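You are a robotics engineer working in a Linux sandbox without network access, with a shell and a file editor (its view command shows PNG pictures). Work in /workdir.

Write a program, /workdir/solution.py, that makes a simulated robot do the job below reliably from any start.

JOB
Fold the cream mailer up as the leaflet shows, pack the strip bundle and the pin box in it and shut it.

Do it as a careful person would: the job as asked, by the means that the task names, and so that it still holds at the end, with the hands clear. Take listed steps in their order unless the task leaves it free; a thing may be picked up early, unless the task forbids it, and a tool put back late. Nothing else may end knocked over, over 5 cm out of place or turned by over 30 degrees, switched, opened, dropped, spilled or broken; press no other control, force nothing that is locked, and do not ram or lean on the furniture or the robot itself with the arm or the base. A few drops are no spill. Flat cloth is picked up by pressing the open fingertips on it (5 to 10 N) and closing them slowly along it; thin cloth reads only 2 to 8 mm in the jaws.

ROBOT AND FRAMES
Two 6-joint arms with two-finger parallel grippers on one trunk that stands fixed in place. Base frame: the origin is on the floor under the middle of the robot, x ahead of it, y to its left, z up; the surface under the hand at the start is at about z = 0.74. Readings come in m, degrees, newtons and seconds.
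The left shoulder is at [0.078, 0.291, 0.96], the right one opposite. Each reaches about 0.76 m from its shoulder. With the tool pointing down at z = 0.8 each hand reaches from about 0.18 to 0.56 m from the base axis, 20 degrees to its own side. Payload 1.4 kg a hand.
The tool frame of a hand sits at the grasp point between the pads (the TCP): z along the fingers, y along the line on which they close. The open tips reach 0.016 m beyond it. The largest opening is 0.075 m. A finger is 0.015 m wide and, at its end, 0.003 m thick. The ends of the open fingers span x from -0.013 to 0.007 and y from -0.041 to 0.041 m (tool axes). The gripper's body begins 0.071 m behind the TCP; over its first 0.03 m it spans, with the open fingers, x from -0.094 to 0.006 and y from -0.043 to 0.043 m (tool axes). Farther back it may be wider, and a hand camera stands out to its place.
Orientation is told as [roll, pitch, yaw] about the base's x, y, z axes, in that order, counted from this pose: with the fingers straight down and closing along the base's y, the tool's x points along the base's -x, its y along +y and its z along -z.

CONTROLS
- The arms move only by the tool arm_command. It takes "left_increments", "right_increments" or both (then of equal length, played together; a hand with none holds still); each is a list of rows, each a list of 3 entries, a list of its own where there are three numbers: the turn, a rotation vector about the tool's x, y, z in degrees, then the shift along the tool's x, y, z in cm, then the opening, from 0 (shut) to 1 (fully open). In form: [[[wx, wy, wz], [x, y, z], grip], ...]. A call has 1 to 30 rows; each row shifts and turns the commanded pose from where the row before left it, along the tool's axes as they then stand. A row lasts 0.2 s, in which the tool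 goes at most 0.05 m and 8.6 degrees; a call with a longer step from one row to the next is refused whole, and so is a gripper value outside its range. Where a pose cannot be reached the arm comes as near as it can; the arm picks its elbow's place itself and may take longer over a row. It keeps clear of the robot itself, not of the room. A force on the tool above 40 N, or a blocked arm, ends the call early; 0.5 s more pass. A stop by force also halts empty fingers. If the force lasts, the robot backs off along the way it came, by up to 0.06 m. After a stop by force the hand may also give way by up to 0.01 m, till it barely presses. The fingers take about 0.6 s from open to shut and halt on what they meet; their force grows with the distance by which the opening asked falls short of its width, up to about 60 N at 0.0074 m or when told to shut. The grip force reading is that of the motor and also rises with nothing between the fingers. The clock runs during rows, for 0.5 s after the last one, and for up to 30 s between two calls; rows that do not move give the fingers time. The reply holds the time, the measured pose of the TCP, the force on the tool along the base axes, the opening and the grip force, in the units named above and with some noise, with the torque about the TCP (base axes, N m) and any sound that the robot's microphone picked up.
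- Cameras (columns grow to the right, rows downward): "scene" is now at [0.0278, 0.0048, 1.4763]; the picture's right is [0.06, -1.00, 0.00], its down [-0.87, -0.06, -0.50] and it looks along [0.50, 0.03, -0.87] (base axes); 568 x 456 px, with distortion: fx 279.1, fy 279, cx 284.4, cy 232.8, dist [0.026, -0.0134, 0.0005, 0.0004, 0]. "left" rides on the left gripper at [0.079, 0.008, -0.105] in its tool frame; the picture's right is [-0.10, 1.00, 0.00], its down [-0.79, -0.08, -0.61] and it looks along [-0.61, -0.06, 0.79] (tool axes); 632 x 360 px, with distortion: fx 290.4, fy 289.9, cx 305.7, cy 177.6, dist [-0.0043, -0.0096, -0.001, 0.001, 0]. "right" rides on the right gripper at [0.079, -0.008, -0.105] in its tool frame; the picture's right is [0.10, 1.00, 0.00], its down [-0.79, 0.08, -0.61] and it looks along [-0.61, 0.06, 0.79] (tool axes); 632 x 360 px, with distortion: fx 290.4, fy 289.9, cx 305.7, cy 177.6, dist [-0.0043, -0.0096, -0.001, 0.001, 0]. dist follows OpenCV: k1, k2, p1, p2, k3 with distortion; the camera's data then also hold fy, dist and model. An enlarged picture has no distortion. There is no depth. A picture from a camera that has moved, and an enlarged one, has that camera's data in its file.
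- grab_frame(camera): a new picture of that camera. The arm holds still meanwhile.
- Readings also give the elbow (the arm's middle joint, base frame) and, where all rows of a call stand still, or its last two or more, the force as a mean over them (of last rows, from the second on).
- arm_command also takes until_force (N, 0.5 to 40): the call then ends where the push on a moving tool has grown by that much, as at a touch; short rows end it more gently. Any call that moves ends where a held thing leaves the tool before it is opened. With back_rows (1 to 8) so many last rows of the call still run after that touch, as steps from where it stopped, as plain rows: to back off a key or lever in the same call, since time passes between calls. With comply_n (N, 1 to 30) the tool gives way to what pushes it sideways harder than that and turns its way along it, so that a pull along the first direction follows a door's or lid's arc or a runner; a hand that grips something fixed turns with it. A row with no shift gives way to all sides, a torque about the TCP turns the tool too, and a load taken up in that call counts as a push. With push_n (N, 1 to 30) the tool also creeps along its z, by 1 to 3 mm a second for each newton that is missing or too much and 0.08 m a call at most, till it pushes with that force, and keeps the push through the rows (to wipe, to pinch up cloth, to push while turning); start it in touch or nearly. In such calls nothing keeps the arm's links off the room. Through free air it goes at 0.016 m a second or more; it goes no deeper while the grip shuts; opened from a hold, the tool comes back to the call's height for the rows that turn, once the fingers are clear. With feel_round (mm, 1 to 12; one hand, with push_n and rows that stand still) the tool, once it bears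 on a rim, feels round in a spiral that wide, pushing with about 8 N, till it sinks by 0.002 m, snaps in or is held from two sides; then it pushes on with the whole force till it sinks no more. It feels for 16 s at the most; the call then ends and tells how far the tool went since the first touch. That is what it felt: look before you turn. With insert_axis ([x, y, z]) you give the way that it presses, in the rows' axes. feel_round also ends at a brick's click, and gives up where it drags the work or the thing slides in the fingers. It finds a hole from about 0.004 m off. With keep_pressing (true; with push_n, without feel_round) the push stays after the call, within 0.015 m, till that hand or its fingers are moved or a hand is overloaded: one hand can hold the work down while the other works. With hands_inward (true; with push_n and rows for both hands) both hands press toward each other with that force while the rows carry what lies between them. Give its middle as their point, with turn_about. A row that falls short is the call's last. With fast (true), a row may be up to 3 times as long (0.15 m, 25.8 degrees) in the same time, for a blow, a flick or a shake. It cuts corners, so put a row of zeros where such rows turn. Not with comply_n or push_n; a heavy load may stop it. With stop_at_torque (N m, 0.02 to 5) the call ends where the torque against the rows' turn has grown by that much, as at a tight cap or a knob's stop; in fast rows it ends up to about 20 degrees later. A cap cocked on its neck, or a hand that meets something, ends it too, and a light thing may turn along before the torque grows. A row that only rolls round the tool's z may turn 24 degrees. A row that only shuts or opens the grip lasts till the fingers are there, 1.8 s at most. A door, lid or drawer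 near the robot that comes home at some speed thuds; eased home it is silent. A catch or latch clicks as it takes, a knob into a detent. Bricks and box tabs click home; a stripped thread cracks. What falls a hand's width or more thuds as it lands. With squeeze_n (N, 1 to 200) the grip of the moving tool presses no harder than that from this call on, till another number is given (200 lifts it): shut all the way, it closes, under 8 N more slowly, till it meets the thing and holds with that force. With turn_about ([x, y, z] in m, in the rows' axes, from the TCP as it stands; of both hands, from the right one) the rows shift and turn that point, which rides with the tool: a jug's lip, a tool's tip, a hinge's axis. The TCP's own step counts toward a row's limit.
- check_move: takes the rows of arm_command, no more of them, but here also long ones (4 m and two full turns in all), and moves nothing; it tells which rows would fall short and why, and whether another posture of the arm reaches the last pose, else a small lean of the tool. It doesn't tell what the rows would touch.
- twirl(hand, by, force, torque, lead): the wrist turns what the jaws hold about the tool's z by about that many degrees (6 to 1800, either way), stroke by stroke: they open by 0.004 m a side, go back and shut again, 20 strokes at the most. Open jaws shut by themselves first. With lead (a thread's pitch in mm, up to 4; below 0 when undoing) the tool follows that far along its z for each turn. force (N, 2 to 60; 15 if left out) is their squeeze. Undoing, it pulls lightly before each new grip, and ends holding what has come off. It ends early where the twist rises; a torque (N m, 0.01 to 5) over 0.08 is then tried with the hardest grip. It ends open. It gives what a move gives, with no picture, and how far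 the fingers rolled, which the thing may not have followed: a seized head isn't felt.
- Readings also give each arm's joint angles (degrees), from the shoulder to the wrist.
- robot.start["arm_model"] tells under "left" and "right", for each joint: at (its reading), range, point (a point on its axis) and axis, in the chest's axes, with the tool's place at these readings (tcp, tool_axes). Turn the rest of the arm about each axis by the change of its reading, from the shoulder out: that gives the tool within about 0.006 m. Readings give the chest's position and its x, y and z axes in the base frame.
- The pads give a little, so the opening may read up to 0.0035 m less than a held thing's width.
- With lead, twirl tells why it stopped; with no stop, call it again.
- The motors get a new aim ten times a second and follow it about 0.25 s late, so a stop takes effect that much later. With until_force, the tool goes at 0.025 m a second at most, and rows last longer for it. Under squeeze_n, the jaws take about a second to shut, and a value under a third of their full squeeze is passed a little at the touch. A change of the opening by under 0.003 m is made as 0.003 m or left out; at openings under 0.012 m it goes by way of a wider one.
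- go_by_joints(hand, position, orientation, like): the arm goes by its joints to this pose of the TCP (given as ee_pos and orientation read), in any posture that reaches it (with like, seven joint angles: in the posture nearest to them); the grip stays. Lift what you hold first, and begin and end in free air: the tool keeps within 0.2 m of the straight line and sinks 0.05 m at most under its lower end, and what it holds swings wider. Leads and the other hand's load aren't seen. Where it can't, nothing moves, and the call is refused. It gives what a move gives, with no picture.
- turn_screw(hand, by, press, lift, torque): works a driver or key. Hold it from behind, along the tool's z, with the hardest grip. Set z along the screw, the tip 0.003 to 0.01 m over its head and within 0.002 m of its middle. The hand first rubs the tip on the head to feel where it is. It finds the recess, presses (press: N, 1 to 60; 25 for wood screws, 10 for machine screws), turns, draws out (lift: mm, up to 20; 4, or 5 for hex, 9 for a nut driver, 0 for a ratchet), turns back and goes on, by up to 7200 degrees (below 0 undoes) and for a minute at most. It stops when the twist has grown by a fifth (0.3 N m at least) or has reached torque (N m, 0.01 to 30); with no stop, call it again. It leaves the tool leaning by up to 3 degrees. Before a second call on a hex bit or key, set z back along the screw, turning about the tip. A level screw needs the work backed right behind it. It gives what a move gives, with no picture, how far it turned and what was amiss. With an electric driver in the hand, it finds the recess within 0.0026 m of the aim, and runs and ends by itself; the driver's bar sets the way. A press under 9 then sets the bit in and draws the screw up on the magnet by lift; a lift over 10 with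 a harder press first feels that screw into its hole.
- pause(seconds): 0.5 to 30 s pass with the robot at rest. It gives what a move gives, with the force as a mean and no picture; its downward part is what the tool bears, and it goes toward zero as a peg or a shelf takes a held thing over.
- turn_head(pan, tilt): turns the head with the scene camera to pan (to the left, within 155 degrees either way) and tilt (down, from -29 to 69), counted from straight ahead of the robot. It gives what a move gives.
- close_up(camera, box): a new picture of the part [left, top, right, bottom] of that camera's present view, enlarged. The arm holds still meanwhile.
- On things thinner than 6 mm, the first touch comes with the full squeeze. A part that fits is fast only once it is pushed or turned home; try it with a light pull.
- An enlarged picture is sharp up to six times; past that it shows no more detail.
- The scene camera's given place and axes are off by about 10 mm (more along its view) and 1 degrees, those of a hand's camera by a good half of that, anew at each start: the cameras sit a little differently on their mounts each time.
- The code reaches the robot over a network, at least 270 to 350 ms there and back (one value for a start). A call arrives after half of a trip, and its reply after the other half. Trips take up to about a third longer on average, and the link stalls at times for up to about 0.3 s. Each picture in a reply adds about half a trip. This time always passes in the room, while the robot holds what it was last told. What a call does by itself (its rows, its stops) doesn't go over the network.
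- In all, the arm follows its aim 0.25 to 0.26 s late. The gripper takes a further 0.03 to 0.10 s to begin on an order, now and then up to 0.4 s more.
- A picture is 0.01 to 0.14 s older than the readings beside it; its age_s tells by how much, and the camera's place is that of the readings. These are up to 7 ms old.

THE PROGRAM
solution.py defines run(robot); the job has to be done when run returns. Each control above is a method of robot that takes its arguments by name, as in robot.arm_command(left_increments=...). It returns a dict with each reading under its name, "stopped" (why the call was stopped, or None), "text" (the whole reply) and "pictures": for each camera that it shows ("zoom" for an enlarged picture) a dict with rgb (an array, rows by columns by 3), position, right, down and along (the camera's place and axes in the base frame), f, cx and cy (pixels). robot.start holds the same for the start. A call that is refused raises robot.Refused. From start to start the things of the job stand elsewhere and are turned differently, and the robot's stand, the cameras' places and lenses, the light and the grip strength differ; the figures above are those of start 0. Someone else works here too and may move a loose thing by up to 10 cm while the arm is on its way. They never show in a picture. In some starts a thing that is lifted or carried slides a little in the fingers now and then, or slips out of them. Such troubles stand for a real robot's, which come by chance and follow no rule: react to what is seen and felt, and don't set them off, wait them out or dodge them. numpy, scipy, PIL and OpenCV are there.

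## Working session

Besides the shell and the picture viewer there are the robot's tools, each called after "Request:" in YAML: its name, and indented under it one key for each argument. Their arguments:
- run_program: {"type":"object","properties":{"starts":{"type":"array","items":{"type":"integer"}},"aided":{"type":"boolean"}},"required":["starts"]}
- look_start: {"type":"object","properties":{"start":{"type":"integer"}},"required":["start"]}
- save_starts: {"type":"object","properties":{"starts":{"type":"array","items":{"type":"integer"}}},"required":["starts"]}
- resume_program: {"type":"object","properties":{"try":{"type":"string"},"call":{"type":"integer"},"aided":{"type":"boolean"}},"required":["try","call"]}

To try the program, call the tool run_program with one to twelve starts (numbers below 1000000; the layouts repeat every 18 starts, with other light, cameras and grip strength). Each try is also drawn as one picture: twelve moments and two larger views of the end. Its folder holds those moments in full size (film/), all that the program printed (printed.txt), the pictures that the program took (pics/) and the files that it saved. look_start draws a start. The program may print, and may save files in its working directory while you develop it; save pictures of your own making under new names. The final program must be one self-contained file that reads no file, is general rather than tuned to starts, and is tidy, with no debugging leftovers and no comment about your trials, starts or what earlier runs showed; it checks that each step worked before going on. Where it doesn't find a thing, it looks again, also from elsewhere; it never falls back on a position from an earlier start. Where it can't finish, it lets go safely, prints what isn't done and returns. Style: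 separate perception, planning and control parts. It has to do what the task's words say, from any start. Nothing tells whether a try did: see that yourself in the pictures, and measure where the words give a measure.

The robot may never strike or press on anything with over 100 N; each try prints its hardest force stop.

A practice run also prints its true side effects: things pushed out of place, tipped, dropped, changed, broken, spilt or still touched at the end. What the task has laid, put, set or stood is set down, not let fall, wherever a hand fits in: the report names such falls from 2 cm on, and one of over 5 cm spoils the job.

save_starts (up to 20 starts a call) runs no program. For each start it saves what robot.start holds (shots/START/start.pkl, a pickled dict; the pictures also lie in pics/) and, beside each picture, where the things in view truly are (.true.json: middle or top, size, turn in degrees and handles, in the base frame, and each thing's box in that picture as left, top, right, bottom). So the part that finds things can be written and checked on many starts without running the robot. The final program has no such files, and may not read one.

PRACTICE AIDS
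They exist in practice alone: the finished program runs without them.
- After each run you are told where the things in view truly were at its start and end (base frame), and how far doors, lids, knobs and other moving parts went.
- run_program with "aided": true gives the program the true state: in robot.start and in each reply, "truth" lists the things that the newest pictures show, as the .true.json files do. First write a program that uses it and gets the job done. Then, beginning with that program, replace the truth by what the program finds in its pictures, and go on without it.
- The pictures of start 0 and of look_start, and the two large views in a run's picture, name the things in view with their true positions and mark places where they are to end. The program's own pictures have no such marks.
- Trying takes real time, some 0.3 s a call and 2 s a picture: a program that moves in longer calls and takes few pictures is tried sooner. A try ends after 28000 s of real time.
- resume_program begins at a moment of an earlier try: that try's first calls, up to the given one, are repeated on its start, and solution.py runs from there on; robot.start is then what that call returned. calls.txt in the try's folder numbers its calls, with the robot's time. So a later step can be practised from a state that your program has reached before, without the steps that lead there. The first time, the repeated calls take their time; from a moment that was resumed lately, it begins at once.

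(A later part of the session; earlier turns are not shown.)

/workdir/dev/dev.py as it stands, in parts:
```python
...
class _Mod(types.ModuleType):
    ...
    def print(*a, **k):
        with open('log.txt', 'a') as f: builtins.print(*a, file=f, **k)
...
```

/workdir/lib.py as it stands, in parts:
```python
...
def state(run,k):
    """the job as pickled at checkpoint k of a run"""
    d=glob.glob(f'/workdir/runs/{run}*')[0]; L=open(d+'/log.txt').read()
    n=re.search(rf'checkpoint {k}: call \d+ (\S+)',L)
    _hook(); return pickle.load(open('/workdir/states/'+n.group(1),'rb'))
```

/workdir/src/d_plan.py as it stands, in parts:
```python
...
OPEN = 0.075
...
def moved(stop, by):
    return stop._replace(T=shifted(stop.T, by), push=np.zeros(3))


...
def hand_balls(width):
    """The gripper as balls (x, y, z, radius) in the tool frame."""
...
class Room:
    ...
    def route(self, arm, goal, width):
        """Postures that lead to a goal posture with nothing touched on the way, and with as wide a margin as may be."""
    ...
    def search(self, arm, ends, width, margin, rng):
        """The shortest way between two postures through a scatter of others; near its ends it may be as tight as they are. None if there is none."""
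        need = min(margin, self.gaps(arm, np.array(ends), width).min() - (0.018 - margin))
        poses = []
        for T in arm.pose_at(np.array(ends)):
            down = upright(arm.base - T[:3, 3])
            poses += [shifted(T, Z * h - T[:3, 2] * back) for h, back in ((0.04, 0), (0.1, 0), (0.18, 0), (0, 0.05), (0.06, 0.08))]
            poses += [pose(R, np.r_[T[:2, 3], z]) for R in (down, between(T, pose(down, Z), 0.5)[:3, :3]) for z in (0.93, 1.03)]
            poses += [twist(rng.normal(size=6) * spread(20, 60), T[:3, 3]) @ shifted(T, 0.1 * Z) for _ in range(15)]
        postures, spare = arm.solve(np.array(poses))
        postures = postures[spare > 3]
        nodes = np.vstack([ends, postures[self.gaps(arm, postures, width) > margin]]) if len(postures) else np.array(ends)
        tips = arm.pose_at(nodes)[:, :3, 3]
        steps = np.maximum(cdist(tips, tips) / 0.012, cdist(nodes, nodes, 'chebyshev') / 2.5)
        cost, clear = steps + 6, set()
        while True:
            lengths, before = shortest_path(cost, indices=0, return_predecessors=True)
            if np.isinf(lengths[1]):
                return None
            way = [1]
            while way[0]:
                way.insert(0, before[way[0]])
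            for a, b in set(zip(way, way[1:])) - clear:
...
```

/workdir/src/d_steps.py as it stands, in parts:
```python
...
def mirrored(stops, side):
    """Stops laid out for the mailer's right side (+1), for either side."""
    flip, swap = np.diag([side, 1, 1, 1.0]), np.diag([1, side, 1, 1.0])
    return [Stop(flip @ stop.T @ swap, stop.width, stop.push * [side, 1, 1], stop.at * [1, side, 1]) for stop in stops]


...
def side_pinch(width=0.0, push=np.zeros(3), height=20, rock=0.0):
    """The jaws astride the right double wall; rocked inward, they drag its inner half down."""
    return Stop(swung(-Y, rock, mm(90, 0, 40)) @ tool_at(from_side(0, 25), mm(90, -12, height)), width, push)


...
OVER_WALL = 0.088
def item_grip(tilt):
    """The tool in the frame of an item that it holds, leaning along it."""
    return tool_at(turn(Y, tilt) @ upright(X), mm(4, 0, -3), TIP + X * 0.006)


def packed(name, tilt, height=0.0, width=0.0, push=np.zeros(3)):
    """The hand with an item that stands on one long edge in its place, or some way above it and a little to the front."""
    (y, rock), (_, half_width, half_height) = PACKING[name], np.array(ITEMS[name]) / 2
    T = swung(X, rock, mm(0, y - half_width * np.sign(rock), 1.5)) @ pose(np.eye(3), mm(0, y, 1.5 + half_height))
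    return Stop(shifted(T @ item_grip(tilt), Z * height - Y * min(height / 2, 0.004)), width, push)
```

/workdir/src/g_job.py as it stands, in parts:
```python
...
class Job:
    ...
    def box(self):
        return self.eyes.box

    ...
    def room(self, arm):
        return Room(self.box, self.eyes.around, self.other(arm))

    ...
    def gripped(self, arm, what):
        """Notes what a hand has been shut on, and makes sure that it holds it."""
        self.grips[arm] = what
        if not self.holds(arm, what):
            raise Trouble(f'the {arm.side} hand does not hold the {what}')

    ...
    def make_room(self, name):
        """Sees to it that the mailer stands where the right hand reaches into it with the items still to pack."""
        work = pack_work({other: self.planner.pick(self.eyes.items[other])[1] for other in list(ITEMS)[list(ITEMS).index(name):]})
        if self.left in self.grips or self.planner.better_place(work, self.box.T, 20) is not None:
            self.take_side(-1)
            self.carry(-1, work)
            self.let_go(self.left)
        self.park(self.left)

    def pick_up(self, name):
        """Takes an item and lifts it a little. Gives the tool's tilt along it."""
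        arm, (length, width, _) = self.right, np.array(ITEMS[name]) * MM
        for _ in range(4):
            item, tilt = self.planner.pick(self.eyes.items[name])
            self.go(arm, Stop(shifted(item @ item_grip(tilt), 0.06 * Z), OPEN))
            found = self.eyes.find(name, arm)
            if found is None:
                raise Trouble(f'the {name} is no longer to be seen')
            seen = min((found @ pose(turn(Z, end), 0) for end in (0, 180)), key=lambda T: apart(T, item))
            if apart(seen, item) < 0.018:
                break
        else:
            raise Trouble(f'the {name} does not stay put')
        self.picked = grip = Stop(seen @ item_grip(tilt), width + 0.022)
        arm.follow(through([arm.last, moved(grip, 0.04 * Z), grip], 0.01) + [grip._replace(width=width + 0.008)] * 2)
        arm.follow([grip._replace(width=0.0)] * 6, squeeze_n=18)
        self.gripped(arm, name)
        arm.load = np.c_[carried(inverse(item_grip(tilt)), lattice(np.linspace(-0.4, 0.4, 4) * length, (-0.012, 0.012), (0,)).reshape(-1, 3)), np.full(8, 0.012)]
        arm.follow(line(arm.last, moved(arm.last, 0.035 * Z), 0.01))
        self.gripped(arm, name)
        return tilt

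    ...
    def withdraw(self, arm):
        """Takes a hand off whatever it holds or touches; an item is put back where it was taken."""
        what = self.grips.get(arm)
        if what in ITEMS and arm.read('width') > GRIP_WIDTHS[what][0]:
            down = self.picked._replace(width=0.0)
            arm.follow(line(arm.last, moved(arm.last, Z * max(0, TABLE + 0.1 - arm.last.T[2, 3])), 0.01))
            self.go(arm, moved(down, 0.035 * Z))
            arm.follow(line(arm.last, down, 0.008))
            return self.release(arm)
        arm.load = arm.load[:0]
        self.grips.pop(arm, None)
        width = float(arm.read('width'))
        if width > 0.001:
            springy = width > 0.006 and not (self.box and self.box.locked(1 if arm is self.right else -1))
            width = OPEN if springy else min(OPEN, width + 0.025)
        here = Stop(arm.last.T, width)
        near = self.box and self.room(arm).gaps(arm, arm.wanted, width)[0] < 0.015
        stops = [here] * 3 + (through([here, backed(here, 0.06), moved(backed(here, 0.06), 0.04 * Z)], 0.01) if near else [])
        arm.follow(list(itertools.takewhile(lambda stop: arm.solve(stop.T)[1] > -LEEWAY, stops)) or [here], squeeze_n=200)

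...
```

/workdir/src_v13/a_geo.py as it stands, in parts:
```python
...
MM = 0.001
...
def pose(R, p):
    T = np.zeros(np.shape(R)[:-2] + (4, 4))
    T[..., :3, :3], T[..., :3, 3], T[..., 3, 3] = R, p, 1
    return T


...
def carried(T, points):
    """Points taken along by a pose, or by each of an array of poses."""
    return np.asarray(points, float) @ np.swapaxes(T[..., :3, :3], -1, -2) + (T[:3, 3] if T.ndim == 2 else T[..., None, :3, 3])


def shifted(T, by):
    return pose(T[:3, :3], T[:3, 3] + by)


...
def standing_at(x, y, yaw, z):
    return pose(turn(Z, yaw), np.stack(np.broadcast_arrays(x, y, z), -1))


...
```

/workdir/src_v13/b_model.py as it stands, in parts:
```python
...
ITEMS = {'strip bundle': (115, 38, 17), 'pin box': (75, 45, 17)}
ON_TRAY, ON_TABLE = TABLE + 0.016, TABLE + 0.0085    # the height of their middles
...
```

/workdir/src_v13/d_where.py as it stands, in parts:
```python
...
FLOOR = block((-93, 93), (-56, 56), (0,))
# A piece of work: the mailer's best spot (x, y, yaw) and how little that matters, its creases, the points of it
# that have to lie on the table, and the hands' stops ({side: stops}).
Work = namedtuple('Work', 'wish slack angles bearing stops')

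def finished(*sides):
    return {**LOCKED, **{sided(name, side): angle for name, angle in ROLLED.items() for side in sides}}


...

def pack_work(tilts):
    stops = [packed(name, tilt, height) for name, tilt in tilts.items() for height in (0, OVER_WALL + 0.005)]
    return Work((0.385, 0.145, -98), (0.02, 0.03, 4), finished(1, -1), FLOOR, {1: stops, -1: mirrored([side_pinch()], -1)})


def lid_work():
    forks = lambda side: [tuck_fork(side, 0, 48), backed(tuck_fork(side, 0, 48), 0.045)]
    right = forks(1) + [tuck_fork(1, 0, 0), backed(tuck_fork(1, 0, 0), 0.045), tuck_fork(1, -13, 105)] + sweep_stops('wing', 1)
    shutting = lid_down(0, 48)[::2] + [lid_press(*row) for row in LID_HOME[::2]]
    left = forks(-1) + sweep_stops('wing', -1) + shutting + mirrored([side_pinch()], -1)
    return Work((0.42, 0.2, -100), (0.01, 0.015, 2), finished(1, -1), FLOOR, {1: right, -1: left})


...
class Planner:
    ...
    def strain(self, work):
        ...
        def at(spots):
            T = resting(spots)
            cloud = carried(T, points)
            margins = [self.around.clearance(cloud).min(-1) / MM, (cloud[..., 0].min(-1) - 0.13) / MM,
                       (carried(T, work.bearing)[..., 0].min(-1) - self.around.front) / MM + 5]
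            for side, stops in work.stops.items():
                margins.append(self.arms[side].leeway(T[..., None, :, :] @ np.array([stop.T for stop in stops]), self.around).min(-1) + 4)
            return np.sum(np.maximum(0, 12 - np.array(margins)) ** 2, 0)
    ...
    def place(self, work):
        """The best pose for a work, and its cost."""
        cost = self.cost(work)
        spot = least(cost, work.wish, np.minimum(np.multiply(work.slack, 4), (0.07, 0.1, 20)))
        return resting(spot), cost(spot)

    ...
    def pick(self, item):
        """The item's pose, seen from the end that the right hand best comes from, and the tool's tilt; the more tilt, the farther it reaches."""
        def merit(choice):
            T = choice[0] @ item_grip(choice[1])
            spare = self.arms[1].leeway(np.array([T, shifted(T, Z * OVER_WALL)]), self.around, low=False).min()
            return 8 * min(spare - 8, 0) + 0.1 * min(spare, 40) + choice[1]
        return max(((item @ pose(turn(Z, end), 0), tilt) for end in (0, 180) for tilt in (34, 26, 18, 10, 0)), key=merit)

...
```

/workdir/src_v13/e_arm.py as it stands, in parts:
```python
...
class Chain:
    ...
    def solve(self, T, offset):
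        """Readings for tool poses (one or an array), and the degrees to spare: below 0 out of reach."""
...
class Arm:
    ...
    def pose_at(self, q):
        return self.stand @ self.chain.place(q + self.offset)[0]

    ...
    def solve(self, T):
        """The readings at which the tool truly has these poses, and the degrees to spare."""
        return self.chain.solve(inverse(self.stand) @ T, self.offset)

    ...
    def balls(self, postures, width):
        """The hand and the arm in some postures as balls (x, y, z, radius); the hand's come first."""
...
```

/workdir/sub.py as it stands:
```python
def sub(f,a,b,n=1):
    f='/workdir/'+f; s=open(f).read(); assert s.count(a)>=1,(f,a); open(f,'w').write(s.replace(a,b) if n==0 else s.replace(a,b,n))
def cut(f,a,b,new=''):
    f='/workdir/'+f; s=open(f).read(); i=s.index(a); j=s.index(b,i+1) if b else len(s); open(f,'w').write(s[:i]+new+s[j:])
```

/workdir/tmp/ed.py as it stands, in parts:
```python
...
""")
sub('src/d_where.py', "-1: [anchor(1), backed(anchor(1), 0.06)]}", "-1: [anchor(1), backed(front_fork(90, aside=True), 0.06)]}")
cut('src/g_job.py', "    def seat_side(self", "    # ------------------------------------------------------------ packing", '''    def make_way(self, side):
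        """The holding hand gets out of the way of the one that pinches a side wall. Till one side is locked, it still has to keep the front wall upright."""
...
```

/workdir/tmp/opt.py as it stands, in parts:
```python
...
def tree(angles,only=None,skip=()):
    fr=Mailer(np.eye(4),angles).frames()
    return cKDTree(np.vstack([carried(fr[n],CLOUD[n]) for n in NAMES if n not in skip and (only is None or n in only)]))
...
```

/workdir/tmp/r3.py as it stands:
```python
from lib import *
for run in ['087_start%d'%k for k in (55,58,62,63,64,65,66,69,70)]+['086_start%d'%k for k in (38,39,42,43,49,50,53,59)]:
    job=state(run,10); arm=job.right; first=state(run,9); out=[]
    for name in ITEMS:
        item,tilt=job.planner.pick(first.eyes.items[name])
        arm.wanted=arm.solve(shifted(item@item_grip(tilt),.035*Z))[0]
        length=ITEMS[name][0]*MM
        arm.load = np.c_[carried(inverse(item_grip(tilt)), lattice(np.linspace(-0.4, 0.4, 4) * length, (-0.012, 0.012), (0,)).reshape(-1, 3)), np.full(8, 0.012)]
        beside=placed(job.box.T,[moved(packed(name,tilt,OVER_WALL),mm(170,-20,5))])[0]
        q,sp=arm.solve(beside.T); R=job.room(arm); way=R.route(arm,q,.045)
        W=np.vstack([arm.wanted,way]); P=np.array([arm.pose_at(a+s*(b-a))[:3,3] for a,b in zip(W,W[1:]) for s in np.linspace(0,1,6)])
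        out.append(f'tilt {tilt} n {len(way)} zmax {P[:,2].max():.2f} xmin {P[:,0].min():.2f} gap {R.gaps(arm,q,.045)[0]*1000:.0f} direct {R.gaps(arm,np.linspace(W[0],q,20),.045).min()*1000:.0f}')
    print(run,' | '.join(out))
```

```bash
cd /workdir; grep -n "def least" -A16 src/a_geo.py; python3 - <<'E'
from sub import *
sub('src/d_plan.py','''        postures, spare = arm.solve(np.array(poses))
        postures = postures[spare > 3]
''','''        laden, (a, b) = len(arm.load) > 0, arm.pose_at(np.array(ends))[:, :3, 3]
        for s in np.linspace(0.2, 0.8, 20 * laden):    # a load is carried low, by the shortest way
            poses.append(pose(arm.pose_at(ends[0] + s * (ends[1] - ends[0]))[:3, :3], a + s * (b - a) + rng.normal((0, 0, 0.015), 0.015)))
        postures, spare = arm.solve(np.array(poses))
        postures = postures[spare > 3]
''')
sub('src/d_plan.py',"cost, clear = steps + 6, set()","cost, clear = steps + 6 + laden * cdist(tips, tips) / 0.002, set()")
sub('src/d_where.py',"""# that have to lie on the table, and the hands' stops ({side: stops}).
Work = namedtuple('Work', 'wish slack angles bearing stops')""","""# that have to lie on the table, the hands' stops ({side: stops}), and points in the room that it has to keep off.
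Work = namedtuple('Work', 'wish slack angles bearing stops shun', defaults=(None,))""")
cut('src/d_where.py',"def pack_work(tilts):","def lid_work",'''def pack_work(picks):
    """Packing items that are picked up so ({name: (pose, tilt)})."""
    stops = [packed(name, tilt, height) for name, (_, tilt) in picks.items() for height in (0, OVER_WALL + 0.005)]
    hands = np.vstack([carried(shifted(T @ item_grip(tilt), Z * h), hand_balls(OPEN)[:, :3]) for T, tilt in picks.values() for h in (0, 0.06)])
    return Work((0.385, 0.145, -98), (0.02, 0.03, 4), finished(1, -1), FLOOR, {1: stops, -1: mirrored([side_pinch()], -1)}, cKDTree(hands))


''')
sub('src/d_where.py',"""            for side, stops in work.stops.items():
                margins.append(""","""            if work.shun:
                margins.append(work.shun.query(cloud, distance_upper_bound=0.04)[0].min(-1) / MM - 16)
            for side, stops in work.stops.items():
                margins.append(""")
sub('src/g_job.py',"self.planner.pick(self.eyes.items[other])[1] for other","self.planner.pick(self.eyes.items[other]) for other")
sub('src/g_job.py',"moved(arm.last, 0.035 * Z), 0.01))\n        self.gripped(arm, name)","moved(arm.last, 0.042 * Z), 0.01))\n        self.gripped(arm, name)")
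sub('src/g_job.py',"moved(down, 0.035 * Z)","moved(down, 0.042 * Z)")
E
sed -i 's/,.035\*Z/,.042*Z/' tmp/r3.py; python3 tmp/r3.py
cat > tmp/r4.py <<'E'
from lib import *
import time
for run in ['087_start%d'%k for k in (55,58,62,63,64,65,66,69,70)]+['086_start%d'%k for k in (38,39,42,43,49,50,53,59)]:
    job=state(run,9); w=pack_work({n:job.planner.pick(job.eyes.items[n]) for n in ITEMS}); t=time.time()
    job.planner.place(w); print(run, round(time.time()-t,1)); job.planner.place(w._replace(shun=None))
job=state('087_start58',10); arm=job.right
for spot in [(.225,-.034,39),(.25,-.03,0),(.3,-.03,20),(.33,0,-60),(.36,0.02,-97),(.3,-.03,120),(.42,0,0)]:
    item,tilt=p=job.planner.pick(standing_at(*spot,ON_TABLE)); print(spot,tilt,end='')
    job.eyes.box.T,c=job.planner.place(pack_work({'pin box':p}))
    R=job.room(arm); T=item@item_grip(tilt); q,sp=arm.solve(np.array([T,shifted(T,Z*.06)])); b=arm.balls(q,.067)
    print('       gap',((R.tree.query(b[...,:3])[0]-b[...,3]).min()/MM).round(), end=' ')
    try: print(len(R.route(arm,q[1],OPEN)))
    except Trouble as e: print(e)
E
python3 tmp/r4.py
```

```text
149:def least(cost, start, scale, rounds=10, count=400):
150-    """Where a cost, given for many trials at once, is least: a random search that narrows down."""
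151-    rng, best = np.random.default_rng(0), np.array(start, float)
152-    for k in range(rounds):
153-        trials = np.vstack([best, best + rng.normal(size=(count, len(best))) * scale * 0.73 ** k])
154-        best = trials[np.argmin(cost(trials))]
155-    return best
156-
157-
087_start55 tilt 34 n 2 zmax 0.86 xmin 0.36 gap 26 direct 9 | tilt 34 n 1 zmax 0.86 xmin 0.33 gap 51 direct 18
087_start58 tilt 34 n 1 zmax 0.86 xmin 0.37 gap 26 direct 17 | tilt 34 n 1 zmax 0.86 xmin 0.33 gap 51 direct 16
087_start62 tilt 26 n 1 zmax 0.86 xmin 0.29 gap 27 direct 15 | tilt 34 n 1 zmax 0.86 xmin 0.32 gap 51 direct 18
087_start63 tilt 34 n 2 zmax 0.86 xmin 0.37 gap 26 direct 1 | tilt 34 n 1 zmax 0.86 xmin 0.33 gap 51 direct 17
087_start64 tilt 34 n 1 zmax 0.86 xmin 0.27 gap 27 direct 15 | tilt 34 n 1 zmax 0.86 xmin 0.33 gap 51 direct 18
087_start65 tilt 34 n 2 zmax 0.86 xmin 0.37 gap 27 direct 3 | tilt 34 n 1 zmax 0.86 xmin 0.33 gap 51 direct 15
087_start66 tilt 34 n 1 zmax 0.86 xmin 0.32 gap 26 direct 18 | tilt 34 n 1 zmax 0.86 xmin 0.33 gap 51 direct 18
087_start69 tilt 34 n 2 zmax 0.86 xmin 0.31 gap 26 direct -11 | tilt 0 n 1 zmax 0.86 xmin 0.27 gap 33 direct 18
087_start70 tilt 34 n 2 zmax 0.86 xmin 0.36 gap 27 direct 11 | tilt 34 n 1 zmax 0.86 xmin 0.32 gap 51 direct 18
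086_start38 tilt 34 n 2 zmax 0.86 xmin 0.36 gap 26 direct 14 | tilt 34 n 1 zmax 0.86 xmin 0.33 gap 51 direct 18
086_start39 tilt 34 n 2 zmax 0.86 xmin 0.37 gap 27 direct 13 | tilt 34 n 1 zmax 0.86 xmin 0.33 gap 51 direct 18
086_start42 tilt 34 n 2 zmax 0.86 xmin 0.37 gap 26 direct 6 | tilt 34 n 1 zmax 0.86 xmin 0.33 gap 51 direct 15
086_start43 tilt 34 n 2 zmax 0.86 xmin 0.36 gap 27 direct -0 | tilt 34 n 1 zmax 0.86 xmin 0.33 gap 51 direct 18
086_start49 tilt 34 n 1 zmax 0.86 xmin 0.36 gap 26 direct 18 | tilt 34 n 1 zmax 0.86 xmin 0.30 gap 51 direct 18
086_start50 tilt 34 n 3 zmax 0.86 xmin 0.37 gap 26 direct -4 | tilt 34 n 3 zmax 0.86 xmin 0.33 gap 51 direct -8
086_start53 tilt 34 n 2 zmax 0.86 xmin 0.37 gap 26 direct 12 | tilt 34 n 1 zmax 0.86 xmin 0.33 gap 51 direct 18
086_start59 tilt 34 n 1 zmax 0.86 xmin 0.35 gap 26 direct 17 | tilt 34 n 2 zmax 0.86 xmin 0.33 gap 51 direct 1
     place [0.385, 0.145, -98.0] 0 strain 0
087_start55 0.6
     place [0.385, 0.147, -97.85] 0 strain 0
087_start58 0.5
     place [0.385, 0.145, -98.0] 0 strain 0
087_start62 0.5
087_start63 0.5
     place [0.384, 0.151, -98.128] 0 strain 0
087_start64 0.4
     place [0.385, 0.145, -98.0] 0 strain 0
087_start65 0.5
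087_start66 0.4
     place [0.356, 0.066, -97.159] 9 strain 0
087_start69 0.5
     place [0.384, 0.155, -98.071] 0 strain 0
087_start70 0.5
     place [0.385, 0.145, -98.0] 0 strain 0
086_start38 0.5
086_start39 0.5
086_start42 0.5
086_start43 0.5
086_start49 0.5
     place [0.384, 0.166, -97.807] 1 strain 0
086_start50 0.5
     place [0.386, 0.21, -96.85] 5 strain 0
086_start53 0.5
     place [0.382, 0.21, -97.547] 5 strain 0
     place [0.4, 0.173, -96.204] 2 strain 0
086_start59 0.5
     place [0.384, 0.16, -98.402] 0 strain 0
(0.225, -0.034, 39) 0     place [0.335, 0.11, -98.483] 579 strain 571
       gap 4.0 2
(0.25, -0.03, 0) 10     place [0.358, 0.116, -96.807] 3 strain 0
       gap 19.0 1
(0.3, -0.03, 20) 10     place [0.341, 0.136, -98.1] 63 strain 58
       gap 2.0 2
(0.33, 0, -60) 34     place [0.385, 0.148, -97.736] 0 strain 0
       gap 20.0 2
(0.36, 0.02, -97) 34     place [0.395, 0.145, -97.159] 0 strain 0
       gap 11.0 2
(0.3, -0.03, 120) 34     place [0.385, 0.145, -98.0] 0 strain 0
       gap 47.0 1
(0.42, 0, 0) 34     place [0.421, 0.167, -95.806] 4 strain 0
       gap 8.0 2
```

```bash
cd /workdir && ls && wc src/* && cat mk.sh && cat dev/e1.py
```

```text
__pycache__
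brief.sh
ck.sh
dev
last.sh
lib.py
mk.sh
pic.py
pics
runs
seat.sh
seg.sh
shots
solution.py
src
src_v10
src_v11
src_v12
src_v13
src_v7
src_v8
src_v9
start0
states
states_old
sub.py
tmp
tools.py
   157    605   4396 src/a_geo.py
   149    973   6922 src/b_model.py
   375   2907  20822 src/c_vision.py
   120    841   6128 src/d_plan.py
   208   1756  11046 src/d_steps.py
   180   1297  10210 src/d_where.py
   239   1511  13082 src/e_arm.py
    91    633   5569 src/f_eyes.py
   548   3043  28687 src/g_job.py
  2067  13566 106862 total
#!/bin/bash
# mk.sh [experiment]: build solution.py (with dev helpers if an experiment is named)
cd /workdir
if [ -n "$1" ]; then cat src/*.py dev/dev.py dev/$1.py > solution.py; else cat src/*.py > solution.py; fi
python3 -m py_compile solution.py && echo built
def seat(self, side, stands=False):
    arm, clicks = self.hands[side], self.link.clicks + 2
    play = lambda stops, **options: self.play(arm, mirrored(stops, side), **options)
    pinch = lambda width, force, rock=0: side_pinch(width, -force * Z, height, rock)
    self.box.angles.update({sided(name, side): angle for name, angle in PINCHED.items()})
    for stroke, (kind, squeeze, height, lean) in enumerate([('old', 14, 14, 0), ('push', 4, 34, 0), ('push', 4, 34, 7), ('rock', 10, 22, 0), ('push', 4, 34, 0), ('push', 7, 34, 7)]):
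        print('STROKE', kind, squeeze, height, lean)
        if kind == 'old':
            play([pinch(width, 3) for width in (0.015, 0.008, 0, 0, 0)] + [pinch(0, force) for force in (6, 9, 12, 12)], squeeze_n=200)
        elif kind == 'rock':
            play([pinch(width, 0) for width in (0.015, 0.008, 0, 0, 0, 0, 0)] + [pinch(0, force) for force in (3, 6, 9, 12, 12)], squeeze_n=squeeze)
        else:
            play([pinch(width, 0, lean) for width in (0.018, 0.015, 0.012, 0, 0, 0, 0, 0, 0, 0)], squeeze_n=squeeze)
        self.box.T = self.box.T @ pose(np.eye(3), X * (carried(inverse(self.box.T) @ arm.pose(), TIP)[0] - 0.09 * side))
        if not stroke:
            self.make_way(side)
        rock = lean
        if kind != 'push':
            for start, rock in ((0, 9), (9, 15)):
                play([pinch(0, 12, angle) for angle in np.r_[start, start, np.arange(start, rock, 1.5), rock, rock, rock]], squeeze_n=squeeze)
                if self.link.clicks >= clicks: return
        else:
            for f in (8, 14, 20):
                play([pinch(0, f - 3, lean)] + [pinch(0, f, lean)] * 3)
                if self.link.clicks >= clicks: return
        play([pinch(0, 3, rock)] + [pinch(0.018, 0, rock)] * 2 + [pinch(0.018, 0, angle) for angle in np.linspace(rock, 0, 5)], squeeze_n=200)
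    raise Trouble('the tabs do not click')
Job.seat_side = seat
def run(robot):
    steps(robot, 7, verbose=range(99), retry=False)
```

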